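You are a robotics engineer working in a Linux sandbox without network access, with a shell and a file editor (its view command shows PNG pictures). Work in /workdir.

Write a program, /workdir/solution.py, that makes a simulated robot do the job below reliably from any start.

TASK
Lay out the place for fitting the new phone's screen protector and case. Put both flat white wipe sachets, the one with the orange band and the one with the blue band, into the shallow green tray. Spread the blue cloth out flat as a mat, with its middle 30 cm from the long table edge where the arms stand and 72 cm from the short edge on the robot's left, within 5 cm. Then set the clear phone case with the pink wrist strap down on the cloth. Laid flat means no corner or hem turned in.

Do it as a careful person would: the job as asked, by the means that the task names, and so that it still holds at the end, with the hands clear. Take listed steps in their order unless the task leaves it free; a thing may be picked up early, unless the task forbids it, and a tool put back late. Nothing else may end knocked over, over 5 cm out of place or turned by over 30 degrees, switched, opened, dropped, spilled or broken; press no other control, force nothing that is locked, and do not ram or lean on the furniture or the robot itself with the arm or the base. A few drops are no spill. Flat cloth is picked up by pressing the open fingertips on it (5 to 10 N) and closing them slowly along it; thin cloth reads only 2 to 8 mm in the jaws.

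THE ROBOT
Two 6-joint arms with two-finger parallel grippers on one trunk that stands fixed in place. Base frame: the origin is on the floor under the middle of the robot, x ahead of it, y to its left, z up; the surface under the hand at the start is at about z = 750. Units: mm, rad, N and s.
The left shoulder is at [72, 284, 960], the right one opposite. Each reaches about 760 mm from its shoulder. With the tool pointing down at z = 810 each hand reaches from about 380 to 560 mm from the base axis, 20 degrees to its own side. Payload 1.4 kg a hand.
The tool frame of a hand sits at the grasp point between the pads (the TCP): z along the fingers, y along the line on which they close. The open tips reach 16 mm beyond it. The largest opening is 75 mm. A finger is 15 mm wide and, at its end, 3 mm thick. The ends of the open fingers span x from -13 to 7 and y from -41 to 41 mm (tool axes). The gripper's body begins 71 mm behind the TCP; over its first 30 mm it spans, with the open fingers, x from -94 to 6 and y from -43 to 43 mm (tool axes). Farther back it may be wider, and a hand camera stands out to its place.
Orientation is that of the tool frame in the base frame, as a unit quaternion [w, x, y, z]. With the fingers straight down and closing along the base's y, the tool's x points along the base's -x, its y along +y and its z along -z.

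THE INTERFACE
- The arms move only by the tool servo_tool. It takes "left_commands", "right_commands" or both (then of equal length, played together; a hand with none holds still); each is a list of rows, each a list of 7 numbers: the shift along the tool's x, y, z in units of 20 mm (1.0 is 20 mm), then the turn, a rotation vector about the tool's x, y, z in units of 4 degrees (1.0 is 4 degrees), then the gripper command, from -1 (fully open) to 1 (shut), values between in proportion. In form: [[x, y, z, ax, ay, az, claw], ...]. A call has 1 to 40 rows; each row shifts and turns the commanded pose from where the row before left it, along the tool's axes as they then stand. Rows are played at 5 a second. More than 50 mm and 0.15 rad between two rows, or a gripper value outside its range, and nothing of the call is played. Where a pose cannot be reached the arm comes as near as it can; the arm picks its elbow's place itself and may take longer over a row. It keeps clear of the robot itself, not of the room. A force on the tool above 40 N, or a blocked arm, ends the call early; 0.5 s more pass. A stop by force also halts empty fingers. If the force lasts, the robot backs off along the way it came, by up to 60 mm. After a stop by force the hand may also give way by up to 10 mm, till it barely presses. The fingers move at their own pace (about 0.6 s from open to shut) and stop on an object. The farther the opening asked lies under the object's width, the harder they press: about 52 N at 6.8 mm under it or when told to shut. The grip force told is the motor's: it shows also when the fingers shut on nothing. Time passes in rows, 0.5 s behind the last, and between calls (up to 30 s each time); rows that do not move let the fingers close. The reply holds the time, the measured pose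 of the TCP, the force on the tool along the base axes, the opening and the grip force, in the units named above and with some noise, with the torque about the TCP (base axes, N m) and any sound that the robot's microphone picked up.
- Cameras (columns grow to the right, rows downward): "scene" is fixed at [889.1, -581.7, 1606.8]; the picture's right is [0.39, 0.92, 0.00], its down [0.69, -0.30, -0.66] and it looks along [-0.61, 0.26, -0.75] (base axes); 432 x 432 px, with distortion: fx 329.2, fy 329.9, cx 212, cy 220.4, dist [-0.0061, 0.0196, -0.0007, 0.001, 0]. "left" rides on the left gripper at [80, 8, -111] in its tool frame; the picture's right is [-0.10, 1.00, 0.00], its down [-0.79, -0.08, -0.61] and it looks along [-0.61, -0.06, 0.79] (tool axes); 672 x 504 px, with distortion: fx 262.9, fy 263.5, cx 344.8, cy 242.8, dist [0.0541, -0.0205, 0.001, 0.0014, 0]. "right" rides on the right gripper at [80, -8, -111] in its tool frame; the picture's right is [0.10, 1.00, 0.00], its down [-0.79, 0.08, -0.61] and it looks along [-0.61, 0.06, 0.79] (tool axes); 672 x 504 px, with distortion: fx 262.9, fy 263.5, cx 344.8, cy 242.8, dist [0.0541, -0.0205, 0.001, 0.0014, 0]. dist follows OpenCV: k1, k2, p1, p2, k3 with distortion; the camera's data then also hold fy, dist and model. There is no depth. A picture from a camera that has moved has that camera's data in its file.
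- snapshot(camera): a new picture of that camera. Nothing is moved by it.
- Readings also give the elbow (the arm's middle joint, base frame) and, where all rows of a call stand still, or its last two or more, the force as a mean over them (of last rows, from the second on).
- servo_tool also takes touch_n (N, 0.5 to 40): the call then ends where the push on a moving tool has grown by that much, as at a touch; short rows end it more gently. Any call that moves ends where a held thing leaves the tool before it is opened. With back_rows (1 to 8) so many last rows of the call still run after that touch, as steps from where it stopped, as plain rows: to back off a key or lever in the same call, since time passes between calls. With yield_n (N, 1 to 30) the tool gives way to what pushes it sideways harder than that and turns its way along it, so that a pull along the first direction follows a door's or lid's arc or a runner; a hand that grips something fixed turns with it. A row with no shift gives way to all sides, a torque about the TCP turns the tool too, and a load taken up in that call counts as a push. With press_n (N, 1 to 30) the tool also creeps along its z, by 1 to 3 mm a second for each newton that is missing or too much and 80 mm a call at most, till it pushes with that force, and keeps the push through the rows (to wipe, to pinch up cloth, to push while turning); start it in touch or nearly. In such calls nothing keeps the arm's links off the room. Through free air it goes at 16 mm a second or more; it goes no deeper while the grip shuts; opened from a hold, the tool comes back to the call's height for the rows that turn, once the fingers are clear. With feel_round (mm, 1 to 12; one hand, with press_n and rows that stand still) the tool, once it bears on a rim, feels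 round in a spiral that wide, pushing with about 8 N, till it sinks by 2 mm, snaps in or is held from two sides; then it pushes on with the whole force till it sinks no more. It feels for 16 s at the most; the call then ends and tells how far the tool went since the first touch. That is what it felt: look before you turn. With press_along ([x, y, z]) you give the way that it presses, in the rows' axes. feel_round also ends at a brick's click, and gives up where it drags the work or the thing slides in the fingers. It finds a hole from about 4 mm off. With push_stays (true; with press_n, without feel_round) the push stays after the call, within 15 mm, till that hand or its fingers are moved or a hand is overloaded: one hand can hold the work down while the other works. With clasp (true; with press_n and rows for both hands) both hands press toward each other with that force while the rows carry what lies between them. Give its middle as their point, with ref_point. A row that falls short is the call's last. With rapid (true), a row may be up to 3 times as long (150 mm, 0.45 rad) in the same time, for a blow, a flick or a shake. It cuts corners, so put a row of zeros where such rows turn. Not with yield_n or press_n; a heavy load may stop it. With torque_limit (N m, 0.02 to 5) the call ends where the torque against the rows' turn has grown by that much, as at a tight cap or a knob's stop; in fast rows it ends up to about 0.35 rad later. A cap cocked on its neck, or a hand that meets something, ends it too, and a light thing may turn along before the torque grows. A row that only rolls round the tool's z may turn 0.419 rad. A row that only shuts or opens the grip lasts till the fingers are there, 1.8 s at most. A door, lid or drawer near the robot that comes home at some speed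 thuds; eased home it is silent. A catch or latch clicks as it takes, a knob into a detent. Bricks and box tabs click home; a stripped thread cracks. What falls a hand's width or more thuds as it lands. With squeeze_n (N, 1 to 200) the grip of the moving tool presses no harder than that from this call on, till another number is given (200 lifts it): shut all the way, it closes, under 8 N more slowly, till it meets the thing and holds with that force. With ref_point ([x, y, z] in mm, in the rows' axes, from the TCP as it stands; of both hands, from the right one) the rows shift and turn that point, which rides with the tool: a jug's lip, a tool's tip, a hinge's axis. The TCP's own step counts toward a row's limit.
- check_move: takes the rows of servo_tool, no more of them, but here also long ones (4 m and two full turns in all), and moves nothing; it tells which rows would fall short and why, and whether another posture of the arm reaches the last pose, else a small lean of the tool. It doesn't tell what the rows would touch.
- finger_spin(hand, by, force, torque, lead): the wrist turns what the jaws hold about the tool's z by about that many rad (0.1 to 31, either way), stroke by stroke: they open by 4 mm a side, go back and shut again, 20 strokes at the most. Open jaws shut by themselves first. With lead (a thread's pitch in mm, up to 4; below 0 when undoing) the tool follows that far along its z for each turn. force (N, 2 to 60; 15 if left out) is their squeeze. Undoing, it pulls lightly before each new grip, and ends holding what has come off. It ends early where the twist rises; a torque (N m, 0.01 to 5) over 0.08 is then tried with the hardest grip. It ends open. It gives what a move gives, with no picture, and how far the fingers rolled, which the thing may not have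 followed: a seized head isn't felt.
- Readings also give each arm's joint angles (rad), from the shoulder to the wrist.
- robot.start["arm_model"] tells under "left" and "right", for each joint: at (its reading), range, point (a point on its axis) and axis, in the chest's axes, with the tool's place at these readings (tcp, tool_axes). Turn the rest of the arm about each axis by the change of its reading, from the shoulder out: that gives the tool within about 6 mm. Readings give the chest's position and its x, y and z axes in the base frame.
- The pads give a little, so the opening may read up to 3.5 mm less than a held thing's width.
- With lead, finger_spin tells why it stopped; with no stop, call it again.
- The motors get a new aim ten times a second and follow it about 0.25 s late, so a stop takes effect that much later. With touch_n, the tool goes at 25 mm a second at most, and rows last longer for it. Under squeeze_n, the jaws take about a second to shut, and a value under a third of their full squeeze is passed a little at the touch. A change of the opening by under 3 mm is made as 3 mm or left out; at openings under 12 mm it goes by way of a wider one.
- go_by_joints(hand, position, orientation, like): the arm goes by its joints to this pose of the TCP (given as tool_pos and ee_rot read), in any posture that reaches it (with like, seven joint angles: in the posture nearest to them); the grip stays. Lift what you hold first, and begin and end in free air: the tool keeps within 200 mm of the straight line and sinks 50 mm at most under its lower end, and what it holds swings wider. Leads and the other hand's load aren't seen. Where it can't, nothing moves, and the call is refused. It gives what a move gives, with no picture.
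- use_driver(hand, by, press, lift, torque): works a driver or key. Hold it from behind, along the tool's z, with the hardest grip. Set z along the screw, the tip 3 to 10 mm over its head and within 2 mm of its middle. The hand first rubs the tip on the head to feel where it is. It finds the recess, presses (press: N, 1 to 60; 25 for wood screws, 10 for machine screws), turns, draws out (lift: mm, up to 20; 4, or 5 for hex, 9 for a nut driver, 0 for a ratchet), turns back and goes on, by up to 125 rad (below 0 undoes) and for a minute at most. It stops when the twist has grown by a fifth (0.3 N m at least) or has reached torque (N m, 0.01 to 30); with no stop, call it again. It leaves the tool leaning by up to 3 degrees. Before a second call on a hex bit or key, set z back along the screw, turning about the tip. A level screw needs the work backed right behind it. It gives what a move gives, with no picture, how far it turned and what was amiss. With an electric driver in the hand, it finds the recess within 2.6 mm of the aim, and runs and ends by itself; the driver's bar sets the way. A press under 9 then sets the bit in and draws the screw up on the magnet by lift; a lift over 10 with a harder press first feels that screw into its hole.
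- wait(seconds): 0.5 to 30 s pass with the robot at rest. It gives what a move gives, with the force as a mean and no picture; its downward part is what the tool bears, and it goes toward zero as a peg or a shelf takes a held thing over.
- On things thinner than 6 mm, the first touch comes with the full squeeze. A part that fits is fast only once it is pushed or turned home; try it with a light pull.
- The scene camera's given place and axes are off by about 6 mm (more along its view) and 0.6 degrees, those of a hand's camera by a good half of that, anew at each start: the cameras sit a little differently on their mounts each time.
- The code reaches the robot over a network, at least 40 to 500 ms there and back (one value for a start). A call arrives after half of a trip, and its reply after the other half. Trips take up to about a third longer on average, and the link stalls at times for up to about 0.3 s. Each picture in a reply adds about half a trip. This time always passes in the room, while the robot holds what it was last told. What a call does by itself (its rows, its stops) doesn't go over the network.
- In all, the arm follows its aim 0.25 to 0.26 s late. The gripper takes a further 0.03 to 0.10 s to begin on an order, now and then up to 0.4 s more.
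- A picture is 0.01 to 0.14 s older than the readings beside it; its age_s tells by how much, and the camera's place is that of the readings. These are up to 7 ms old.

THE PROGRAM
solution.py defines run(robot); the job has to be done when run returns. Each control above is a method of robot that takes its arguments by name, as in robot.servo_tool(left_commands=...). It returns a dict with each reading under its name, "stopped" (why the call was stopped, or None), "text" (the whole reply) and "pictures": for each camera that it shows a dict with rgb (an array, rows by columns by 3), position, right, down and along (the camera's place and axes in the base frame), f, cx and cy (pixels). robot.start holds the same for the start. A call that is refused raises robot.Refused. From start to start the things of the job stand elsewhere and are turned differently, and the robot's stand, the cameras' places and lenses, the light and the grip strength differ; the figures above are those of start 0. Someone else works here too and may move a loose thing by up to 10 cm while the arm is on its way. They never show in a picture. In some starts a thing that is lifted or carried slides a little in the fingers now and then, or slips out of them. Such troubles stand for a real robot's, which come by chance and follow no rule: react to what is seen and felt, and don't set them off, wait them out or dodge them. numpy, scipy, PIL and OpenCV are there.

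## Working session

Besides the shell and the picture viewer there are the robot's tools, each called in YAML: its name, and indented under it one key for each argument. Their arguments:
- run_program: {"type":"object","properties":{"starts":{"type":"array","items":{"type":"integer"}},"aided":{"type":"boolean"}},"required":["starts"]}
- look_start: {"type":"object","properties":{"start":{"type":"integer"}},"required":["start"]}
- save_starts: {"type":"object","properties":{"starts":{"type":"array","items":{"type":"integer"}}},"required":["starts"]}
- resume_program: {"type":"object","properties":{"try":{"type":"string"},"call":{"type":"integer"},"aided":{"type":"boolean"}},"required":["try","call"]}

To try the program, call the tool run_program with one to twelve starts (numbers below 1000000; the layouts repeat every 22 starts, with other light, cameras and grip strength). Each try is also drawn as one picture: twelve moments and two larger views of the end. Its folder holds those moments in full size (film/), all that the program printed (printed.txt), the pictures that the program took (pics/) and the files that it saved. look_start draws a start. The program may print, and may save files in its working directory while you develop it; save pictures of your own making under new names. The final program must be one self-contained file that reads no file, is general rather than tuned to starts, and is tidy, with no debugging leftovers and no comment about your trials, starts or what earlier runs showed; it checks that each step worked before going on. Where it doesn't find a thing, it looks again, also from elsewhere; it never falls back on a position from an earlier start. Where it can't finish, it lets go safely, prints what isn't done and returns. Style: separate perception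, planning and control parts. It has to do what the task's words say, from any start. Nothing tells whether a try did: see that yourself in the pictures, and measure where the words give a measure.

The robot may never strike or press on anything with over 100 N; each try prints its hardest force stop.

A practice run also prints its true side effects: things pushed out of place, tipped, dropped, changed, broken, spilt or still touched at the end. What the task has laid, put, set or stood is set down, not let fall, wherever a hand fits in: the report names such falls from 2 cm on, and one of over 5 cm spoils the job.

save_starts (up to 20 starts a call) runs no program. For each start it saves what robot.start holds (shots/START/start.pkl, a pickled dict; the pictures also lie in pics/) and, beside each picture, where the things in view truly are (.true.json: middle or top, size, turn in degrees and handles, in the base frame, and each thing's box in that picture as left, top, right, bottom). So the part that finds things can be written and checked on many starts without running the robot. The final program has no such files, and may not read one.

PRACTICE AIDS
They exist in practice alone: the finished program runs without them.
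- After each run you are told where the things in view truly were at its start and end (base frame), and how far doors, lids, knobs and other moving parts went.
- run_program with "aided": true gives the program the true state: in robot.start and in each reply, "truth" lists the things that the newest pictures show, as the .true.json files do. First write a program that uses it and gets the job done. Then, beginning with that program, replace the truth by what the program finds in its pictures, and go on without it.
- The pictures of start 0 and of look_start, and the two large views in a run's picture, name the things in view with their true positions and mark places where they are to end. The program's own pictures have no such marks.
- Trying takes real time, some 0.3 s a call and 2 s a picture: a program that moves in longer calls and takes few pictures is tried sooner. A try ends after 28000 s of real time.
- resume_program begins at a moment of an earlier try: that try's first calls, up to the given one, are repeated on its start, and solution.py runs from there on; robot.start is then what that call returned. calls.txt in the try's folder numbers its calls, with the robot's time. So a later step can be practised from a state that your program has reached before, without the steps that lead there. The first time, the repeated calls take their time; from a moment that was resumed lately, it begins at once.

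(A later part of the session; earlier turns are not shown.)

View /workdir/runs/019_start18/film.png

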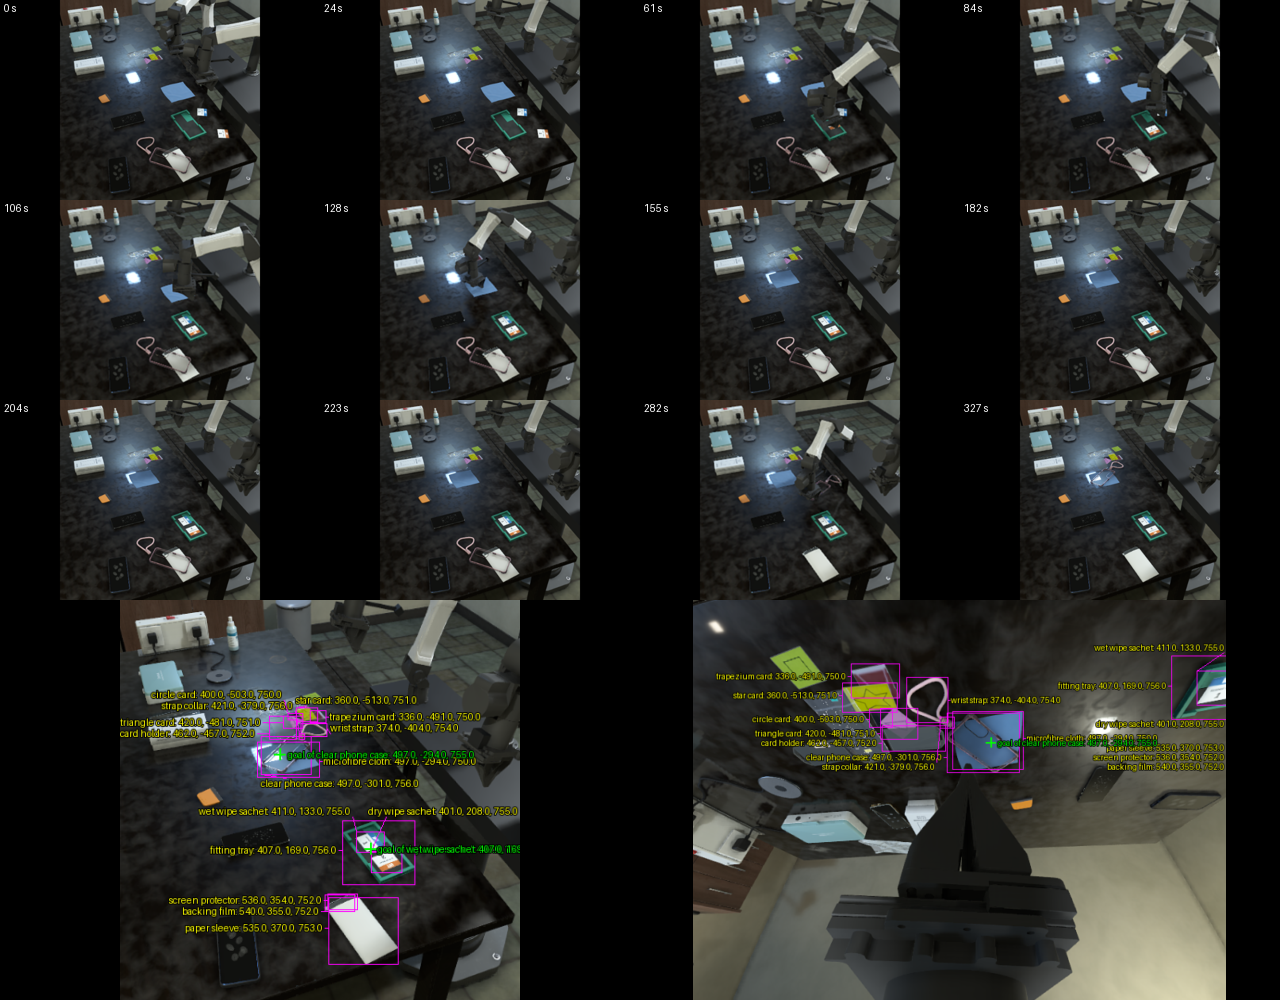

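```bash
cd /workdir && for s in 5 18 7 1; do echo == $s; grep -v '^ *[0-9]* [lr] ' runs/019_start$s/out.txt | cut -c1-220; done
```

```text
== 5
    find tray (502 -218 35)
    find cloth (226 -298 50)
    find case (691 -146 -180)
  6  see tray (488 -210 37) e[-0.8 -1.6  0. ] 1.00/1.00 guess (502 -218 35)
  9  see tray (486 -208 37) e[-0.6 -2.3 -3.8] 0.82/0.83 guess (502 -218 35)
 12  see tray (484 -209 37) e[-0.  -1.8 -2.8] 0.88/0.91 guess (502 -218 35)
    find tray (502 -218 35)
    survey {'orange band': '(436 73 -165)', 'e blue band': '(286 -194 -45)', 'tray': '(486 -210 35)', 'cloth': '(214 -290 50)', 'case': '(676 -137 -180)'} corner (499 205 -45) mat [ 196.1 -513.8] shift [-14.3   7.9   0. 
    chose right (436 73 h0 y105 p22.0 s0.0) (464 -178 h4 y35 p22.0 s0.0)
 18  see orange band (430 83 -160) e[ 0.2 -0.1 -2.6] 1.00/1.00 guess (436 73 -165)
 22  see orange band (430 84 -160) e[ 0.3 -0.4 -1.2] 1.00/1.00 guess (430 83 -160)
    chose right (430 84 h0 y110 p22.0 s0.0) (464 -178 h4 y35 p22.0 s0.0)
 26  see orange band (430 84 -160) e[ 0.3 -0.5 -0.9] 1.00/1.00 guess (430 84 -160)
!!! SETBACK 34 the right hand was stopped: stopped in row 11 (right hand): the held thing left the tool; the commanded pose is now the measured one
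Setback: the right hand was stopped: stopped in row 11 (right hand): the held thing left the tool; the commanded pose is now the measured one
    find sachet with the orange band (457 -23 165)
    chose right (457 -23 h0 y-15 p0.0 s0.0) (464 -178 h4 y35 p0.0 s0.0)
 42  see orange band (457 -15 172) e[-1.  -2.9 -1.6] 1.00/1.00 guess (457 -23 165)
 46  see orange band (455 -13 172) e[-0.8 -3.1 -0.7] 1.00/1.00 guess (457 -15 172)
 56  see tray (487 -208 37) e[-0.4 -1.5  1.2] 0.76/0.83 guess (486 -210 35)
 66  see tray (487 -212 37) e[-0.6 -1.7 -1.2] 1.00/1.00 guess (487 -208 37)
 66  see orange band (471 -179 -144) e[ 0.7 -2.6 -6.8] 1.00/1.00 guess (464 -181 -143)
    chose right (286 -194 h0 y45 p0.0 s0.0) (509 -242 h4 y37 p0.0 s0.0)
 70  see e blue band (284 -193 -41) e[ 0.9 -1.9 -1.1] 1.00/1.00 guess (286 -194 -45)
 75  see e blue band (284 -193 -41) e[ 0.9 -2.   1. ] 1.00/1.00 guess (284 -193 -41)
 85  see tray (487 -207 36) e[ 0.3 -0.6  2. ] 0.78/0.83 guess (487 -212 37)
 96  see tray (487 -208 37) e[-0.4 -1.6 -1.3] 1.00/1.00 guess (487 -207 36)
 96  see orange band (470 -177 -143) e[ 0.6 -2.3 -6.9] 1.00/1.00 guess (471 -175 -143)
 96  see e blue band (513 -233 -54) e[ 1.9 -1.7 -4.1] 1.00/1.00 guess (510 -238 -53)
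    chose right (214 -290 h0 y0 p-15.0 s0.0) (241 -392 h0 y0 p-15.0 s0.0) (196 -513 h0 y0 p-15.0 s0.0)
102  see cloth (208 -288 45) e[-0.1 -1.7 -6.5] 0.00/0.00 guess (214 -290 50)
106  see cloth (205 -287 50) e[-0.1 -1.5 -6.6] 0.00/0.00 guess (208 -288 45)
    chose right (189 -511 h0 y-30 p0.0 s0.0) (189 -511 h0 y-30 p0.0 s0.0) (189 -511 h0 y-30 p0.0 s0.0)
121  see cloth (199 -514 50) e[ 0.4  0.2 -4. ] 0.00/0.00 guess (190 -512 50)
125  see cloth (201 -517 50) e[ 0.3  0.2 -4.1] 0.00/0.00 guess (199 -514 50)
    chose right (200 -516 h0 y-30 p0.0 s0.0) (195 -514 h0 y-30 p0.0 s0.0) (189 -511 h0 y-30 p0.0 s0.0)
130  see cloth (202 -515 50) e[ 0.3  0.2 -4.1] 0.00/0.00 guess (201 -517 50)
    chose right (637 -197 h4 y90 p0.0 s-18.0) (588 -205 h120 y90 p0.0 s-18.0) (277 -385 h120 y-105 p0.0 s-0.0) (255 -467 h0 y-105 p0.0 s-0.0)
141  see case (678 -134 -180) e[ 0.8 -2.5 -2.9] 0.64/0.72 guess (676 -137 -180)
145  see case (677 -134 180) e[ 1.5 -2.3 -0.1] 0.65/0.72 guess (678 -134 -180)
160  see cloth (204 -514 50) e[-0.2 -0.2 -4.7] 0.00/0.00 guess (202 -515 50)
169  see case (203 -512 -16) e[-0.5 -0.5  2.5] 1.00/1.00 guess (205 -514 -15)
169  see cloth (197 -516 50) e[-0.2 -0.2  0.2] 0.00/0.00 guess (204 -514 50)
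172  see tray (488 -210 37) e[-0.5 -2.1 -0.8] 1.00/1.00 guess (487 -208 37)
172  see orange band (472 -179 -143) e[ 0.4 -2.9 -6.2] 1.00/1.00 guess (471 -179 -143)
172  see e blue band (513 -234 -54) e[ 2.1 -2.1 -3.7] 1.00/1.00 guess (514 -235 -54)
175  see case (204 -511 -16) e[-0.1 -1.   2.8] 0.94/1.00 guess (203 -512 -16)
175  see cloth (199 -515 50) e[ 0.2 -0.5 -0.3] 0.00/0.00 guess (197 -516 50)
The job is done.
== 18
    find tray (398 170 5)
    find cloth (338 -90 0)
    find case (559 343 -130)
  6  see tray (402 170 7) e[ 0.6 -4.2 -2. ] 0.99/1.00 guess (398 170 5)
  9  see tray (406 163 8) e[ 1.7 -3.8 -3.6] 0.58/0.58 guess (398 170 5)
 12  see tray (405 160 7) e[ 1.7 -4.6 -2.9] 0.61/0.61 guess (398 170 5)
    find tray (398 170 5)
    survey {'orange band': '(259 283 60)', 'e blue band': '(289 112 60)', 'tray': '(402 170 5)', 'cloth': '(342 -94 0)', 'case': '(565 340 -130)'} corner (197 430 -0) mat [ 490.9 -292.5] shift [ 4.2 -0.3  0. ]
    chose left (259 283 h0 y60 p0.0 s0.0) (398 207 h4 y5 p0.0 s0.0)
 18  see orange band (269 272 67) e[ 3.7 -3.9 -2. ] 1.00/1.00 guess (259 283 60)
    chose left (269 272 h0 y67 p0.0 s0.0) (398 207 h4 y5 p0.0 s0.0)
 22  see orange band (303 311 71) e[ 3.4 -4.  -1.3] 1.00/1.00 guess (269 272 67)
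    chose left (302 310 h0 y71 p0.0 s0.0) (398 207 h4 y5 p0.0 s0.0)
 28  see orange band (304 311 72) e[ 4.2 -3.2 -2.2] 1.00/1.00 guess (303 311 71)
 32  see orange band (304 310 72) e[ 4.1 -3.2 -1.1] 1.00/1.00 guess (304 311 72)
 41  see tray (403 167 7) e[ 2.4 -4.2  1.7] 0.82/0.86 guess (402 170 5)
 50  see tray (404 174 7) e[ 0.8 -4.6 -3.8] 1.00/1.00 guess (403 167 7)
 50  see orange band (399 213 7) e[ 0.9 -5.2 -7.4] 1.00/1.00 guess (399 211 7)
    chose left (289 112 h0 y-30 p0.0 s0.0) (408 135 h4 y7 p0.0 s0.0)
 54  see e blue band (296 114 64) e[-0.5 -5.5 -3.6] 1.00/1.00 guess (289 112 60)
 59  see e blue band (296 114 64) e[-0.2 -5.5 -2.1] 1.00/1.00 guess (296 114 64)
 68  see tray (402 173 7) e[ 0.9 -4.4 -2.2] 0.79/0.86 guess (404 174 7)
 77  see tray (404 178 8) e[ 0.6 -4.9 -4.3] 1.00/1.00 guess (402 173 7)
 77  see orange band (400 217 7) e[ 0.7 -5.5 -7.5] 1.00/1.00 guess (400 218 7)
 77  see e blue band (408 145 98) e[ 1.6 -4.2 -4.1] 0.94/1.00 guess (409 141 98)
    chose right (342 -94 h0 y30 p0.0 s0.0) (429 -175 h0 y30 p0.0 s0.0) (490 -292 h0 y30 p0.0 s0.0)
 83  see cloth (360 -92 10) e[0. 0. 0.] 0.00/0.00 guess (342 -94 0)
    chose right (359 -92 h0 y30 p0.0 s0.0) (438 -178 h0 y30 p0.0 s0.0) (490 -292 h0 y30 p0.0 s0.0)
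 87  see cloth (357 -95 10) e[0. 0. 0.] 0.00/0.00 guess (360 -92 10)
    chose right (501 -293 h0 y0 p0.0 s0.0) (501 -293 h0 y0 p0.0 s0.0) (501 -293 h0 y0 p0.0 s0.0)
101  see cloth (499 -296 5) e[0. 0. 0.] 0.00/0.00 guess (501 -293 10)
106  see cloth (496 -298 5) e[0. 0. 0.] 0.00/0.00 guess (499 -296 5)
!!! SETBACK 111 no hand can reach it
    chose left (636 331 h0 y-40 p28.0 s-0.0) (586 328 h120 y-40 p28.0 s-0.0) (462 11 h120 y30 p28.0 s-0.0) (389 -30 h0 y30 p28.0 s-0.0)
119  see case (562 335 -133) e[ 2.3 -3.4  6.5] 0.53/0.58 guess (565 340 -130)
124  see case (574 337 -133) e[ 2.5 -4.   4.6] 0.56/0.62 guess (562 335 -133)
  check: left hand would fall short: row 1, 2, 3 (row 1: the arm can't take that pose from this posture; short by 14.0 mm and 0.017 rad; another posture of the
    chose left (590 267 h0 y-43 p15.0 s0.0) (540 270 h120 y-43 p15.0 s0.0) (211 -133 h120 y-150 p15.0 s0.0) (285 -90 h0 y-150 p15.0 s0.0)
133  see case (582 337 -133) e[ 2.2 -4.3  3.3] 0.56/0.60 guess (574 337 -133)
  check: left hand would fall short: row 1, 3 (row 1: the arm can't take that pose from this posture; short by 22.0 mm and 0.035 rad; another posture of the ar
    chose left (510 348 h0 y-43 p15.0 s0.0) (461 343 h120 y-43 p15.0 s0.0) (310 -96 h120 y-120 p15.0 s0.0) (352 -23 h0 y-120 p15.0 s0.0)
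138  see case NONE guess (582 337 -133)
!!! SETBACK 138 the case is not where it was expected
Setback: the case is not where it was expected
    find case (565 343 -130)
!!! SETBACK 141 no hand can reach it
    chose left (636 334 h0 y-40 p28.0 s-0.0) (586 331 h120 y-40 p28.0 s-0.0) (462 11 h120 y30 p28.0 s-0.0) (389 -30 h0 y30 p28.0 s-0.0)
149  see case (581 337 -133) e[ 2.9 -4.   4. ] 0.57/0.67 guess (565 343 -130)
  check: left hand would fall short: row 1, 3 (row 1: the arm can't take that pose from this posture; short by 31.0 mm and 0.087 rad; another posture of the ar
  check: left hand would fall short: row 1, 3 (row 1: the arm can't take that pose from this posture; short by 31.0 mm and 0.087 rad; no clear posture reaches 
    chose left (598 268 h2 y-43 p15.0 s10.0) (548 271 h120 y-43 p15.0 s10.0) (211 -133 h120 y-150 p15.0 s0.0) (285 -90 h0 y-150 p15.0 s0.0)
155  see case (697 322 -130) e[ 1.8 -4.5  5. ] 0.00/0.00 guess (581 337 -133)
  check: left hand would fall short: row 2, 4 (row 2: the arm is stretched; short by 13.0 mm and 0.035 rad; another posture of the arm reaches the last pose)
  check: left hand would fall short: row 2, 4 (row 2: the arm is stretched; short by 13.0 mm and 0.035 rad; no clear posture reaches the last pose from here; i
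    chose left (719 254 h7 y-40 p28.0 s35.0) (669 258 h120 y-40 p28.0 s35.0) (250 -200 h120 y-120 p28.0 s0.0) (292 -127 h0 y-120 p28.0 s0.0)
162  see case NONE guess (697 322 -130)
!!! SETBACK 162 the case is not where it was expected
Setback: the case is not where it was expected
    find case (565 340 -130)
!!! SETBACK 165 no hand can reach it
    chose left (636 331 h0 y-40 p28.0 s-0.0) (586 328 h120 y-40 p28.0 s-0.0) (462 11 h120 y30 p28.0 s-0.0) (389 -30 h0 y30 p28.0 s-0.0)
173  see case (572 336 -133) e[ 2.6 -3.9  4.9] 0.61/0.67 guess (565 340 -130)
  check: left hand would fall short: row 1, 2, 3 (row 1: the arm can't take that pose from this posture; short by 29.0 mm and 0.07 rad; another posture of the 
    chose left (588 265 h0 y-43 p15.0 s0.0) (538 269 h120 y-43 p15.0 s0.0) (211 -133 h120 y-150 p15.0 s0.0) (285 -90 h0 y-150 p15.0 s0.0)
179  see case (582 337 -133) e[ 2.2 -4.4  2.6] 0.60/0.60 guess (572 336 -133)
  check: left hand would fall short: row 1, 3 (row 1: the arm can't take that pose from this posture; short by 28.0 mm and 0.035 rad; another posture of the ar
    chose left (511 349 h2 y-43 p15.0 s10.0) (461 344 h120 y-43 p15.0 s10.0) (310 -96 h120 y-120 p15.0 s0.0) (352 -23 h0 y-120 p15.0 s0.0)
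!!! SETBACK 182 the left hand was stopped: stopped in row 4 (left hand): the arm was blocked; the commanded pose is now the measured one
Setback: the left hand was stopped: stopped in row 4 (left hand): the arm was blocked; the commanded pose is now the measured one
!!! SETBACK 184 no hand can reach it
  check: left hand would fall short: row 4, 5, 6 (row 4: the arm can't take that pose from this posture; short by 15.0 mm and 0.035 rad; another posture of the
  check: left hand would fall short: row 4, 5, 6 (row 4: the arm can't take that pose from this posture; short by 15.0 mm and 0.035 rad; no clear posture reach
    chose left (598 267 h2 y-43 p15.0 s10.0) (548 270 h120 y-43 p15.0 s10.0) (211 -133 h120 y-150 p15.0 s0.0) (285 -90 h0 y-150 p15.0 s0.0)
192  see case (575 339 -133) e[ 2.1 -4.7  6.1] 0.53/0.53 guess (582 337 -133)
196  see case (572 340 -134) e[ 2.  -4.6  5.6] 0.54/0.54 guess (575 339 -133)
    chose right (324 -158 h0 y30 p0.0 s0.0) (280 -182 h120 y30 p0.0 s0.0) (351 -337 h120 y0 p0.0 s0.0) (436 -337 h0 y0 p0.0 s0.0)
218  see case (349 -105 122) e[-0.1  1.4 -0.1] 0.62/0.75 guess (357 -94 120)
    chose right (378 -39 h0 y32 p0.0 s-0.0) (339 -71 h120 y32 p0.0 s-0.0) (450 -287 h120 y45 p0.0 s-0.0) (510 -227 h0 y45 p0.0 s-0.0)
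222  see case (358 -105 122) e[-0.1  1.4 -1.3] 0.62/0.62 guess (349 -105 122)
226  see case (358 -106 121) e[-0.2  1.5 -1.5] 0.49/0.49 guess (358 -105 122)
239  see cloth (506 -293 10) e[ 0.4  1.3 -1.8] 0.00/0.00 guess (496 -298 5)
248  see case (498 -303 135) e[ 1.   1.4 -1.2] 0.96/0.97 guess (506 -293 135)
248  see cloth (499 -299 5) e[ 0.8  1.3 -1.3] 0.00/0.00 guess (506 -293 10)
252  see tray (403 176 7) e[ 0.7 -4.7 -4.1] 0.99/1.00 guess (404 178 8)
252  see orange band (400 216 7) e[ 1.1 -5.5 -7.6] 1.00/1.00 guess (399 215 7)
252  see e blue band (408 142 98) e[ 1.4 -4.2 -4.1] 0.97/1.00 guess (407 143 98)
256  see case (496 -301 135) e[ 1.   1.2 -0.4] 0.90/0.96 guess (498 -303 135)
256  see cloth (497 -294 5) e[ 0.9  1.2 -0.8] 0.00/0.00 guess (499 -299 5)
The job is done.
== 7
    find tray (482 -86 130)
    find cloth (282 -290 50)
    find case (745 -134 -175)
  6  see tray (487 -75 131) e[-0.8  2.2 -0.7] 0.61/0.61 guess (482 -86 130)
  9  see tray (492 -80 131) e[-0.   2.   1.4] 0.99/1.00 guess (482 -86 130)
 12  see tray (488 -70 131) e[-0.6  1.8 -1.1] 0.76/0.79 guess (482 -86 130)
    find tray (482 -86 130)
    survey {'orange band': '(478 67 0)', 'e blue band': '(364 -152 -30)', 'tray': '(490 -74 130)', 'cloth': '(290 -278 50)', 'case': '(748 -122 -175)'} corner (584 227 -46) mat [ 277.5 -490.2] shift [ 4.6 11.2  0. ]
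    chose left (478 67 h0 y0 p22.0 s0.0) (460 -98 h4 y-50 p22.0 s0.0)
 18  see orange band (487 54 3) e[ 2.8 -0.6 -0.3] 1.00/1.00 guess (478 67 0)
    chose left (487 53 h0 y3 p22.0 s0.0) (460 -98 h4 y-50 p22.0 s0.0)
 22  see orange band (485 53 3) e[ 2.9 -0.3  0.6] 0.95/1.00 guess (487 54 3)
 32  see tray (487 -102 132) e[2.8 0.1 2.4] 0.76/0.89 guess (490 -74 130)
 42  see tray (488 -71 131) e[ 0.4  1.9 -1.2] 0.68/0.68 guess (487 -102 132)
 42  see orange band (458 -96 -49) e[0.9 2.  0.9] 1.00/1.00 guess (459 -96 -49)
    chose right (364 -152 h0 y-30 p0.0 s0.0) (516 -46 h4 y131 p0.0 s0.0)
 46  see e blue band (362 -160 -38) e[-1.2  1.6  6.1] 1.00/1.00 guess (364 -152 -30)
 51  see e blue band (361 -160 -38) e[-1.2  1.7  7.5] 1.00/1.00 guess (362 -160 -38)
 62  see tray (480 -68 131) e[-1.6  3.4  2.1] 0.78/0.80 guess (488 -71 131)
 73  see tray (485 -75 131) e[-1.2  3.2 -0.1] 0.61/0.61 guess (480 -68 131)
 73  see orange band (457 -98 -50) e[0.1 2.7 1.1] 1.00/1.00 guess (455 -100 -50)
 73  see e blue band (518 -48 130) e[-0.7  3.5 -3.2] 0.42/0.44 guess (514 -51 131)
    chose right (290 -278 h0 y0 p0.0 s0.0) (307 -379 h0 y0 p0.0 s0.0) (277 -490 h0 y0 p0.0 s0.0)
 79  see cloth (284 -288 50) e[0.3 2.5 2.6] 0.00/0.00 guess (290 -278 50)
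    chose right (283 -288 h0 y0 p0.0 s0.0) (302 -383 h0 y0 p0.0 s0.0) (277 -490 h0 y0 p0.0 s0.0)
 83  see cloth (285 -287 50) e[0.3 2.5 2.8] 0.00/0.00 guess (284 -288 50)
    chose right (273 -496 h0 y-30 p0.0 s0.0) (273 -496 h0 y-30 p0.0 s0.0) (273 -496 h0 y-30 p0.0 s0.0)
 97  see cloth (275 -507 50) e[1.  1.3 2.1] 0.00/0.00 guess (274 -497 50)
101  see cloth (273 -506 50) e[1.  1.2 2.1] 0.00/0.00 guess (275 -507 50)
    chose right (716 -185 h7 y95 p0.0 s-35.0) (666 -193 h120 y95 p0.0 s-35.0) (273 -355 h120 y-75 p0.0 s-0.0) (295 -437 h0 y-75 p0.0 s-0.0)
110  see case (752 -125 -178) e[-1.3  2.4 -6.3] 0.64/0.65 guess (748 -122 -175)
115  see case (751 -123 179) e[-0.9  2.9 -5.7] 0.56/0.64 guess (752 -125 -178)
129  see cloth (274 -504 45) e[0.8 1.4 1.8] 0.00/0.00 guess (273 -506 50)
138  see case (279 -511 15) e[1.5 0.4 6.7] 0.88/1.00 guess (277 -503 15)
138  see cloth (276 -507 45) e[1.2 0.9 4.8] 0.00/0.00 guess (274 -504 45)
141  see tray (485 -75 131) e[-0.9  3.  -0.4] 0.61/0.61 guess (485 -75 131)
141  see orange band (456 -96 -49) e[0.6 2.7 1.4] 1.00/1.00 guess (457 -97 -49)
141  see e blue band (520 -47 131) e[-0.4  3.1 -1.5] 0.62/0.64 guess (518 -47 131)
144  see case (275 -512 15) e[ 1.6  1.2 -0.1] 0.00/0.00 guess (279 -511 15)
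144  see cloth (273 -509 45) e[ 1.6  1.2 -0.1] 0.00/0.00 guess (276 -507 45)
The job is done.
== 1
    find tray (346 226 170)
    find cloth (298 -66 5)
    find case (517 376 -130)
  6  see tray (349 239 169) e[ 0.5 -4.6  4.2] 0.97/1.00 guess (346 226 170)
  9  see tray (353 232 170) e[ 2.  -4.8  3.5] 0.46/0.46 guess (346 226 170)
 12  see tray (357 230 170) e[ 1.4 -5.4  3. ] 0.61/0.61 guess (346 226 170)
    find tray (346 226 170)
    survey {'orange band': '(190 238 30)', 'e blue band': '(205 85 165)', 'tray': '(350 238 170)', 'cloth': '(302 -54 0)', 'case': '(520 391 -130)'} corner (153 514 0) mat [ 453.  -206.3] shift [ 2.9 13.4  0. ]
    chose left (190 238 h0 y30 p-24.0 s0.0) (356 275 h4 y-10 p-12.0 s0.0)
 18  see orange band (199 228 33) e[ 0.9 -5.7 -3.1] 0.89/0.89 guess (190 238 30)
    chose left (199 228 h0 y33 p-24.0 s0.0) (356 275 h4 y-10 p-12.0 s0.0)
 22  see orange band (233 178 33) e[-0.4 -6.4 -2.7] 0.75/0.75 guess (199 228 33)
    chose left (233 178 h0 y-57 p-12.0 s0.0) (356 275 h4 y-10 p-12.0 s0.0)
 27  see orange band (232 192 33) e[-3.6 -5.4 -0.4] 1.00/1.00 guess (233 178 33)
    chose left (231 191 h0 y-57 p-12.0 s0.0) (356 275 h4 y-10 p-12.0 s0.0)
 32  see orange band (231 193 33) e[-3.8 -5.4  0.5] 1.00/1.00 guess (232 192 33)
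 41  see tray (348 234 170) e[-0.6 -4.8  0. ] 0.80/0.82 guess (350 238 170)
 50  see tray (347 235 170) e[-0.1 -4.8  2.4] 0.99/1.00 guess (348 234 170)
 50  see orange band (357 266 80) e[-0.8 -6.5  0.6] 1.00/1.00 guess (354 272 80)
    chose left (205 85 h0 y-15 p-24.0 s0.0) (340 197 h4 y-10 p-12.0 s0.0)
 54  see e blue band (213 90 159) e[-2.6 -5.5 -5.1] 1.00/1.00 guess (205 85 165)
 58  see e blue band (212 89 159) e[-3.  -5.2 -4.8] 1.00/1.00 guess (213 90 159)
 67  see tray (348 236 170) e[-0.2 -5.4 -1. ] 0.76/0.79 guess (347 235 170)
 76  see tray (347 241 170) e[ 0.5 -4.8  2.7] 1.00/1.00 guess (348 236 170)
 76  see orange band (357 272 80) e[ 0.2 -6.8  0. ] 1.00/1.00 guess (357 272 80)
 76  see e blue band (354 194 169) e[-0.6 -6.4  1.6] 1.00/1.00 guess (340 203 170)
    chose right (302 -54 h0 y30 p0.0 s0.0) (386 -115 h0 y30 p0.0 s0.0) (453 -206 h0 y30 p0.0 s0.0)
 82  see cloth (300 -60 5) e[0. 0. 0.] 0.00/0.00 guess (302 -54 0)
 89  see cloth (301 -59 5) e[0. 0. 0.] 0.00/0.00 guess (300 -60 5)
    chose right (452 -209 h0 y0 p0.0 s0.0) (452 -209 h0 y0 p0.0 s0.0) (452 -209 h0 y0 p0.0 s0.0)
103  see cloth (442 -212 5) e[0. 0. 0.] 0.00/0.00 guess (452 -210 5)
107  see cloth (447 -211 5) e[0. 0. 0.] 0.00/0.00 guess (442 -212 5)
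!!! SETBACK 112 no hand can reach it
  check: left hand would fall short: row 4, 5, 6 (row 4: the arm can't take that pose from this posture; short by 21.0 mm and 0.035 rad; another posture of the
  check: left hand would fall short: row 4, 5, 6 (row 4: the arm can't take that pose from this posture; short by 21.0 mm and 0.035 rad; no clear posture reach
    chose left (591 382 h0 y-40 p28.0 s-0.0) (541 374 h120 y-40 p28.0 s-0.0) (406 47 h120 y30 p28.0 s-0.0) (333 5 h0 y30 p28.0 s-0.0)
119  see case (529 376 -133) e[ 1.4 -5.6 12.1] 0.57/0.61 guess (520 391 -130)
    chose left (511 445 h0 y-43 p15.0 s-0.0) (464 430 h120 y-43 p15.0 s-0.0) (322 -100 h120 y-120 p15.0 s-0.0) (365 -26 h0 y-120 p15.0 s-0.0)
124  see case (525 374 -133) e[ 1.9 -5.1 10.1] 0.76/0.78 guess (529 376 -133)
129  see case (524 373 -133) e[ 1.3 -6.3  9.7] 0.72/0.75 guess (525 374 -133)
    chose right (305 -130 h0 y60 p0.0 s0.0) (264 -159 h120 y60 p0.0 s0.0) (302 -250 h120 y0 p0.0 s0.0) (387 -250 h0 y0 p0.0 s0.0)
152  see case (295 -64 150) e[ 3.  -3.1  0.7] 0.71/0.76 guess (301 -59 150)
157  see case (294 -66 150) e[ 2.3 -2.4 -1.7] 0.57/0.62 guess (295 -64 150)
170  see cloth (457 -213 0) e[ 0.9 -3.2 -0.9] 0.00/0.00 guess (447 -211 5)
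179  see case (455 -212 89) e[ 1.4 -2.7  4.7] 0.90/1.00 guess (457 -213 90)
179  see cloth (450 -212 5) e[ 1.2 -3.   2.9] 0.00/0.00 guess (457 -213 0)
183  see tray (348 239 169) e[ 0.4 -5.   2. ] 1.00/1.00 guess (347 241 170)
183  see orange band (357 270 80) e[-0.3 -6.6  0. ] 1.00/1.00 guess (358 271 80)
183  see e blue band (354 195 169) e[ 0.2 -6.4  2.2] 1.00/1.00 guess (355 192 169)
187  see case (455 -212 89) e[ 1.4 -2.4  5. ] 0.85/0.97 guess (455 -212 89)
187  see cloth (448 -210 5) e[ 1.3 -2.7  4.1] 0.00/0.00 guess (450 -212 5)
The job is done.
```

```bash
cd /workdir && sed -n '/SETBACK 111/,/226  see/p' runs/019_start18/out.txt | cut -c1-260; grep -n -i 'force\|stopped' runs/019_start1/out.txt | cut -c1-250
```

```text
!!! SETBACK 111 no hand can reach it
    chose left (636 331 h0 y-40 p28.0 s-0.0) (586 328 h120 y-40 p28.0 s-0.0) (462 11 h120 y30 p28.0 s-0.0) (389 -30 h0 y30 p28.0 s-0.0)
114 l 15r (621 335 h79 y-38 p27.3 s-0.1) w26.1 F[-4  1  2]  
115 l  1r (622 334 h70 y-39 p27.4 s-0.4) w26.1 F[ 2  1 -2]  
116 l  1r (620 333 h65 y-39 p26.9 s-0.8) w26.1 F[ 2  1 -2]  
117 l  1r (630 334 h88 y-39 p29.1 s1.7) w26.1 F[-4  0  2]  
119  see case (562 335 -133) e[ 2.3 -3.4  6.5] 0.53/0.58 guess (565 340 -130)
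121 l  2r (625 323 h19 y-43 p26.5 s-1.3) w26.1 F[ 3  1 -3]  
122 l  1r (633 322 h28 y-43 p28.1 s0.1) w26.1 F[ 3  1 -3]  
124  see case (574 337 -133) e[ 2.5 -4.   4.6] 0.56/0.62 guess (562 335 -133)
  check: left hand would fall short: row 1, 2, 3 (row 1: the arm can't take that pose from this posture; short by 14.0 mm and 0.017 rad; another posture of the
    chose left (590 267 h0 y-43 p15.0 s0.0) (540 270 h120 y-43 p15.0 s0.0) (211 -133 h120 y-150 p15.0 s0.0) (285 -90 h0 y-150 p15.0 s0.0)
127 l  1r (630 321 h44 y-43 p28.1 s0.1) w26.1 F[ 5  2 -1]  
128 l  3r (625 307 h58 y-44 p26.5 s0.6) w26.1 F[-6  0  1]  
129 l  2r (604 284 h59 y-44 p20.3 s0.2) w26.1 F[4 0 0]  
130 l  1r (599 280 h65 y-43 p18.8 s0.2) w26.1 F[-1  0  0]  
131 l  1r (597 278 h70 y-43 p18.2 s0.4) w26.1 F[-6  1  0]  
133  see case (582 337 -133) e[ 2.2 -4.3  3.3] 0.56/0.60 guess (574 337 -133)
  check: left hand would fall short: row 1, 3 (row 1: the arm can't take that pose from this posture; short by 22.0 mm and 0.035 rad; another posture of the ar
    chose left (510 348 h0 y-43 p15.0 s0.0) (461 343 h120 y-43 p15.0 s0.0) (310 -96 h120 y-120 p15.0 s0.0) (352 -23 h0 y-120 p15.0 s0.0)
136 l  4r (512 345 h73 y-43 p15.4 s0.8) w26.1 F[-3 -1 -2]  
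138  see case NONE guess (582 337 -133)
!!! SETBACK 138 the case is not where it was expected
Setback: the case is not where it was expected
139 l 11r (274 328 h287 y8 p16.2 s0.1) w26.1 F[ 0  0 -1]  
    find case (565 343 -130)
!!! SETBACK 141 no hand can reach it
    chose left (636 334 h0 y-40 p28.0 s-0.0) (586 331 h120 y-40 p28.0 s-0.0) (462 11 h120 y30 p28.0 s-0.0) (389 -30 h0 y30 p28.0 s-0.0)
144 l 15r (620 344 h79 y-38 p26.6 s0.1) w26.1 F[-1  1  0]  
145 l  1r (612 342 h51 y-38 p24.7 s-2.1) w26.1 F[ 3  1 -4]  
146 l  2r (620 340 h68 y-38 p26.4 s-0.5) w26.1 F[ 5  1 -3]  
147 l  1r (629 341 h80 y-39 p28.3 s1.2) w26.1 F[2 0 0]  
149  see case (581 337 -133) e[ 2.9 -4.   4. ] 0.57/0.67 guess (565 343 -130)
  check: left hand would fall short: row 1, 3 (row 1: the arm can't take that pose from this posture; short by 31.0 mm and 0.087 rad; another posture of the ar
  check: left hand would fall short: row 1, 3 (row 1: the arm can't take that pose from this posture; short by 31.0 mm and 0.087 rad; no clear posture reaches 
    chose left (598 268 h2 y-43 p15.0 s10.0) (548 271 h120 y-43 p15.0 s10.0) (211 -133 h120 y-150 p15.0 s0.0) (285 -90 h0 y-150 p15.0 s0.0)
153 l  3r (601 265 h83 y-43 p16.3 s10.9) w26.1 F[-8  0 -3]  
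155  see case (697 322 -130) e[ 1.8 -4.5  5. ] 0.00/0.00 guess (581 337 -133)
  check: left hand would fall short: row 2, 4 (row 2: the arm is stretched; short by 13.0 mm and 0.035 rad; another posture of the arm reaches the last pose)
  check: left hand would fall short: row 2, 4 (row 2: the arm is stretched; short by 13.0 mm and 0.035 rad; no clear posture reaches the last pose from here; i
    chose left (719 254 h7 y-40 p28.0 s35.0) (669 258 h120 y-40 p28.0 s35.0) (250 -200 h120 y-120 p28.0 s0.0) (292 -127 h0 y-120 p28.0 s0.0)
159 l  5r (713 259 h61 y-41 p25.8 s33.6) w26.1 F[-10   3   1]  
160 l  1r (727 254 h82 y-38 p30.6 s36.5) w26.1 F[3 0 0]  
162  see case NONE guess (697 322 -130)
!!! SETBACK 162 the case is not where it was expected
Setback: the case is not where it was expected
163 l 18r (272 331 h291 y8 p16.6 s1.6) w26.1 F[-2  0 -2]  
    find case (565 340 -130)
!!! SETBACK 165 no hand can reach it
    chose left (636 331 h0 y-40 p28.0 s-0.0) (586 328 h120 y-40 p28.0 s-0.0) (462 11 h120 y30 p28.0 s-0.0) (389 -30 h0 y30 p28.0 s-0.0)
168 l 15r (620 333 h73 y-39 p26.9 s-1.1) w26.1 F[-4  0  1]  
169 l  1r (615 331 h56 y-38 p25.7 s-2.6) w26.1 F[ 3  2 -3]  
170 l  1r (623 332 h66 y-39 p27.3 s-0.7) w26.1 F[ 2  0 -2]  
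171 l  1r (623 331 h64 y-39 p27.0 s-0.9) w26.1 F[ 2  0 -3]  
173  see case (572 336 -133) e[ 2.6 -3.9  4.9] 0.61/0.67 guess (565 340 -130)
  check: left hand would fall short: row 1, 2, 3 (row 1: the arm can't take that pose from this posture; short by 29.0 mm and 0.07 rad; another posture of the 
    chose left (588 265 h0 y-43 p15.0 s0.0) (538 269 h120 y-43 p15.0 s0.0) (211 -133 h120 y-150 p15.0 s0.0) (285 -90 h0 y-150 p15.0 s0.0)
176 l  3r (609 290 h84 y-42 p22.3 s0.9) w26.1 F[-5  0  0]  
177 l  2r (589 272 h74 y-43 p16.6 s0.3) w26.1 F[-2  0  0]  
179  see case (582 337 -133) e[ 2.2 -4.4  2.6] 0.60/0.60 guess (572 336 -133)
  check: left hand would fall short: row 1, 3 (row 1: the arm can't take that pose from this posture; short by 28.0 mm and 0.035 rad; another posture of the ar
    chose left (511 349 h2 y-43 p15.0 s10.0) (461 344 h120 y-43 p15.0 s10.0) (310 -96 h120 y-120 p15.0 s0.0) (352 -23 h0 y-120 p15.0 s0.0)
182 l  4r (515 347 h80 y-43 p16.6 s11.5) w26.1 F[-7 -1  0]  stopped in row 4 (left hand): the arm was blocked; the commanded pose is now the measured one
!!! SETBACK 182 the left hand was stopped: stopped in row 4 (left hand): the arm was blocked; the commanded pose is now the measured one
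Setback: the left hand was stopped: stopped in row 4 (left hand): the arm was blocked; the commanded pose is now the measured one
183 l 11r (270 332 h281 y8 p14.4 s0.2) w26.1 F[-1 -2 -3]  
!!! SETBACK 184 no hand can reach it
  check: left hand would fall short: row 4, 5, 6 (row 4: the arm can't take that pose from this posture; short by 15.0 mm and 0.035 rad; another posture of the
  check: left hand would fall short: row 4, 5, 6 (row 4: the arm can't take that pose from this posture; short by 15.0 mm and 0.035 rad; no clear posture reach
    chose left (598 267 h2 y-43 p15.0 s10.0) (548 270 h120 y-43 p15.0 s10.0) (211 -133 h120 y-150 p15.0 s0.0) (285 -90 h0 y-150 p15.0 s0.0)
189 l 14r (599 275 h86 y-42 p14.6 s10.7) w26.1 F[-5  1  1]  
190 l  1r (601 266 h78 y-43 p15.6 s10.4) w26.1 F[-13   1  -1]  
192  see case (575 339 -133) e[ 2.1 -4.7  6.1] 0.53/0.53 guess (582 337 -133)
194 l  2r (589 268 h28 y-44 p15.0 s10.1) w26.1 F[ 6  0 -1]  
196  see case (572 340 -134) e[ 2.  -4.6  5.6] 0.54/0.54 guess (575 339 -133)
198 l  4r (593 269 h7 y-44 p15.1 s10.5) w26.1 F[1 0 2]  
199 l  4r (592 269 h6 y-44 p15.2 s10.3) w26.1 F[ 2 -1  5] press_n=2.5 
200 l  3r (591 267 h5 y-44 p15.4 s10.1) w14.0 F[ 3 -1  5]  
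201 l  4r (591 268 h5 y-44 p15.4 s10.1) w14.0 F[ 1 -1  6] press_n=2.5 
202 l  5r (591 266 h4 y-44 p15.4 s9.7) w1.6 F[ 1 -1  5] squeeze_n=25.0 
203 l  7r (585 267 h12 y-44 p13.7 s8.5) w1.6 F[ 1 -1 -4]  
204 l  5r (583 267 h38 y-44 p13.5 s8.4) w1.6 F[ 0 -1 -3]  
205 l  6r (554 270 h125 y-43 p16.0 s10.6) w1.6 F[9 0 0]  
206 l 27r (213 -131 h121 y-149 p14.1 s0.1) w1.6 F[-4  8 -1]  
207 l 10r (284 -92 h42 y-150 p14.5 s-0.0) w1.6 F[ 0 -2  2]  
208 l  6r (286 -93 h6 y-150 p14.9 s0.2) w1.6 F[-2  1  3]  
209 l  4r (286 -93 h5 y-150 p15.0 s0.3) w1.6 F[-1  0  5] press_n=2.5 
210 l  4r (288 -97 h5 y-150 p14.9 s1.5) w14.8 F[ 1 -2  5]  
211 l  6r (283 -87 h31 y-150 p15.0 s-1.4) w14.8 F[ 0  0 -2]  
212 l  3r (283 -87 h55 y-150 p15.0 s-1.4) w14.8 F[-2  2 -2]  
213 l 25r (269 329 h285 y8 p16.5 s-0.9) w14.8 F[-1  0 -2]  
    chose right (324 -158 h0 y30 p0.0 s0.0) (280 -182 h120 y30 p0.0 s0.0) (351 -337 h120 y0 p0.0 s0.0) (436 -337 h0 y0 p0.0 s0.0)
216 r 10r (325 -159 h78 y30 p0.4 s0.1) w26.1 F[-6 -3 -1]  
218  see case (349 -105 122) e[-0.1  1.4 -0.1] 0.62/0.75 guess (357 -94 120)
    chose right (378 -39 h0 y32 p0.0 s-0.0) (339 -71 h120 y32 p0.0 s-0.0) (450 -287 h120 y45 p0.0 s-0.0) (510 -227 h0 y45 p0.0 s-0.0)
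220 r  5r (379 -42 h77 y33 p0.6 s-0.2) w26.1 F[-7 -6 -1]  
222  see case (358 -105 122) e[-0.1  1.4 -1.3] 0.62/0.62 guess (349 -105 122)
224 r  2r (386 -37 h30 y32 p-0.5 s-0.0) w26.1 F[-6 -4  1]  
226  see case (358 -106 121) e[-0.2  1.5 -1.5] 0.49/0.49 guess (358 -105 122)
109:135 l  5r (515 447 h17 y-43 p15.7 s2.2) w1.4 F[-1  0  0] squeeze_n=25.0 stopped in row 3 (left hand): the force on the tool passed its limit at 40 N (the readings are from after the stop); the commanded pose is now the measured one
```

View /workdir/runs/019_start1/film.png

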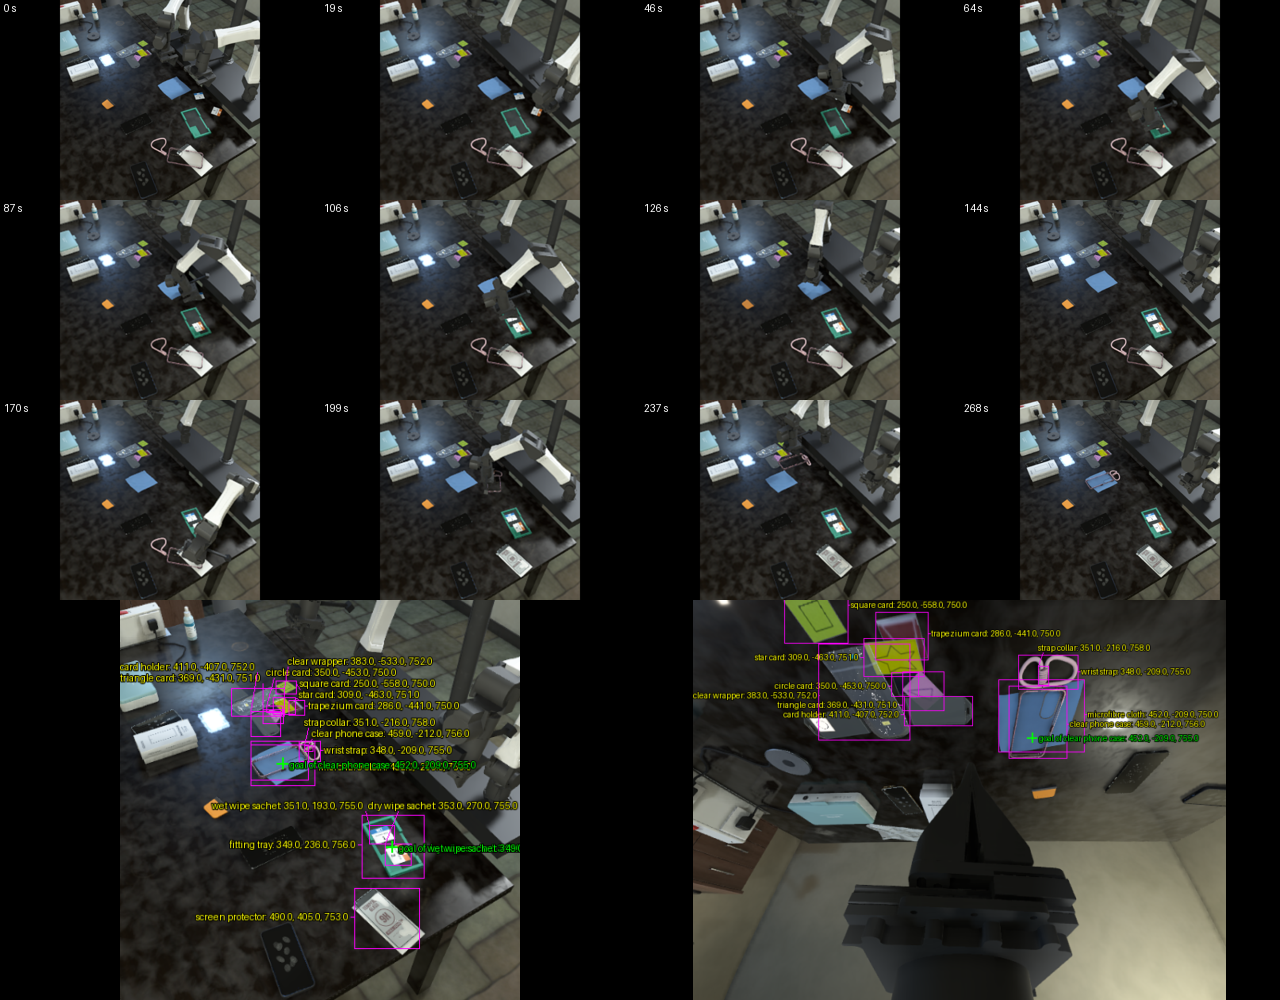

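```bash
cd /workdir && ls runs/019_start1/ runs/019_start1/film runs/019_start1/pics | head -90; sed -n '/SETBACK 112/,/152  see/p' runs/019_start1/out.txt | cut -c1-200; cat sl.py mont.py
```

```text
runs/019_start1/:
calls.txt
film
film.png
log.pkl
out.txt
pics
printed.txt
solution.py

runs/019_start1/film:
00_0s.png
01_19s.png
02_46s.png
03_64s.png
04_87s.png
05_106s.png
06_126s.png
07_144s.png
08_170s.png
09_199s.png
10_237s.png
11_268s.png

runs/019_start1/pics:
000_left.json
000_left.png
000_right.json
000_right.png
000_scene.json
000_scene.png
003_scene.json
003_scene.png
007_left.json
007_left.png
010_left.json
010_left.png
014_left.json
014_left.png
016_scene.json
016_scene.png
021_left.json
021_left.png
026_left.json
026_left.png
032_left.json
032_left.png
037_left.json
037_left.png
049_left.json
049_left.png
060_left.json
060_left.png
065_left.json
065_left.png
069_left.json
069_left.png
080_left.json
080_left.png
091_left.json
091_left.png
094_scene.json
094_scene.png
099_right.json
099_right.png
107_right.json
107_right.png
119_scene.json
119_scene.png
123_right.json
123_right.png
128_right.json
128_right.png
133_scene.json
133_scene.png
134_scene.json
134_scene.png
140_left.json
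140_left.png
146_left.json
146_left.png
151_left.json
151_left.png
174_scene.json
174_scene.png
178_right.json
178_right.png
183_right.json
183_right.png
198_right.json
!!! SETBACK 112 no hand can reach it
  check: left hand would fall short: row 4, 5, 6 (row 4: the arm can't take that pose from this posture; short by 21.0 mm and 0.035 rad; another posture of the
  check: left hand would fall short: row 4, 5, 6 (row 4: the arm can't take that pose from this posture; short by 21.0 mm and 0.035 rad; no clear posture reach
    chose left (591 382 h0 y-40 p28.0 s-0.0) (541 374 h120 y-40 p28.0 s-0.0) (406 47 h120 y30 p28.0 s-0.0) (333 5 h0 y30 p28.0 s-0.0)
117 l 14r (589 380 h78 y-40 p27.1 s-0.3) w25.8 F[-9 -2  0]  
119  see case (529 376 -133) e[ 1.4 -5.6 12.1] 0.57/0.61 guess (520 391 -130)
    chose left (511 445 h0 y-43 p15.0 s-0.0) (464 430 h120 y-43 p15.0 s-0.0) (322 -100 h120 y-120 p15.0 s-0.0) (365 -26 h0 y-120 p15.0 s-0.0)
121 l  4r (507 442 h61 y-44 p15.0 s-1.5) w25.8 F[ 1  0 -2]  
122 l  1r (513 446 h74 y-43 p15.1 s0.4) w25.8 F[-1  0 -2]  
124  see case (525 374 -133) e[ 1.9 -5.1 10.1] 0.76/0.78 guess (529 376 -133)
126 l  2r (515 448 h47 y-43 p16.0 s1.8) w25.8 F[-7 -4  1]  
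127 l  1r (507 443 h27 y-44 p14.9 s-0.1) w25.8 F[6 3 0]  
129  see case (524 373 -133) e[ 1.3 -6.3  9.7] 0.72/0.75 guess (525 374 -133)
131 l  4r (508 443 h11 y-43 p15.4 s0.1) w25.8 F[-4 -1  6]  
132 l  4r (508 443 h11 y-43 p15.4 s0.1) w25.8 F[-4  0  6] press_n=2.5 
133 l  3r (509 444 h11 y-43 p15.3 s0.6) w13.8 F[0 2 6]  
134 l  4r (509 444 h11 y-43 p15.3 s0.6) w13.8 F[0 1 6] press_n=2.5 
135 l  5r (515 447 h17 y-43 p15.7 s2.2) w1.4 F[-1  0  0] squeeze_n=25.0 stopped in row 3 (left hand): the force on the tool passed its limit at 40 N (the readings are from after the stop); the command
136 l  4r (512 445 h32 y-43 p15.1 s1.3) w1.3 F[ 0  0 -2]  
137 l  2r (511 445 h39 y-43 p15.1 s1.3) w1.3 F[ 0  1 -2]  
138 l  7r (469 431 h125 y-43 p15.3 s1.2) w1.3 F[10  3  0]  
139 l 29r (322 -97 h125 y-120 p14.6 s0.6) w1.3 F[-7 10 -2]  
140 l 11r (358 -35 h35 y-120 p16.9 s-0.8) w1.3 F[ 6 -7  0]  
141 l  2r (362 -29 h37 y-120 p15.9 s-0.2) w1.3 F[ 2 -5 -1]  
142 l  5r (366 -28 h16 y-120 p15.8 s0.5) w1.4 F[-1 -1  3]  
143 l  4r (365 -27 h14 y-120 p15.8 s0.4) w1.4 F[-1  0  5] press_n=2.5 
144 l  4r (372 -24 h13 y-120 p13.8 s1.4) w14.6 F[-1 -1  4]  
145 l  5r (365 -16 h32 y-120 p13.0 s-0.8) w14.6 F[-2  2 -2]  
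146 l  3r (366 -15 h54 y-120 p12.9 s-0.9) w14.6 F[ 0  1 -2]  
147 l 21r (266 329 h289 y8 p18.0 s-0.7) w14.6 F[2 1 1]  
    chose right (305 -130 h0 y60 p0.0 s0.0) (264 -159 h120 y60 p0.0 s0.0) (302 -250 h120 y0 p0.0 s0.0) (387 -250 h0 y0 p0.0 s0.0)
150 r 12r (303 -131 h77 y59 p-0.1 s0.1) w25.9 F[-4 -4  0]  
152  see case (295 -64 150) e[ 3.  -3.1  0.7] 0.71/0.76 guess (301 -59 150)
# sl.py RUN_START calls cols scale : show logged sightings
import sys,pickle,glob
from ev3 import *
def load(run):
    d=glob.glob('runs/*%s'%run)[-1]; L=pickle.load(open(d+'/log.pkl','rb'))
    for e in L:
        for c in ([e[3]] if e[0]=='sight' else [e[1][0],*e[1][1]]): c.rgb=c.rgb.astype(np.float32)
    return L
K={k.name:k for k in KINDS}
if __name__=='__main__':
    L=load(sys.argv[1]); want=list(map(int,sys.argv[2].split(',')))
    S=[e for e in L if e[0]=='sight' and e[1] in want]
    mont([draw(e[3],[(K[e[2]],e[6])])[:400] for e in S],'m.png',int(sys.argv[3]) if len(sys.argv)>3 else 2,float(sys.argv[4]) if len(sys.argv)>4 else 1,[e[1] for e in S])
import sys, cv2, numpy as np
def mont(paths, out, cols, scale=1.0, labels=None, gamma=1.0):
    ims=[]
    for i,p in enumerate(paths):
        im=cv2.imread(p) if isinstance(p,str) else p.copy()
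        if gamma!=1.0: im=(255*(im/255.0)**gamma).astype(np.uint8)
        im=cv2.resize(im,None,fx=scale,fy=scale,interpolation=cv2.INTER_AREA if scale<1 else cv2.INTER_CUBIC)
        cv2.putText(im,str(labels[i] if labels else i),(4,16),cv2.FONT_HERSHEY_SIMPLEX,0.5,(0,255,255),1)
        ims.append(im)
    h=max(i.shape[0] for i in ims); w=max(i.shape[1] for i in ims)
    rows=(len(ims)+cols-1)//cols
    M=np.zeros((rows*h,cols*w,3),np.uint8)
    for k,im in enumerate(ims):
        M[k//cols*h:k//cols*h+im.shape[0],k%cols*w:k%cols*w+im.shape[1]]=im
    cv2.imwrite(out,M)
```

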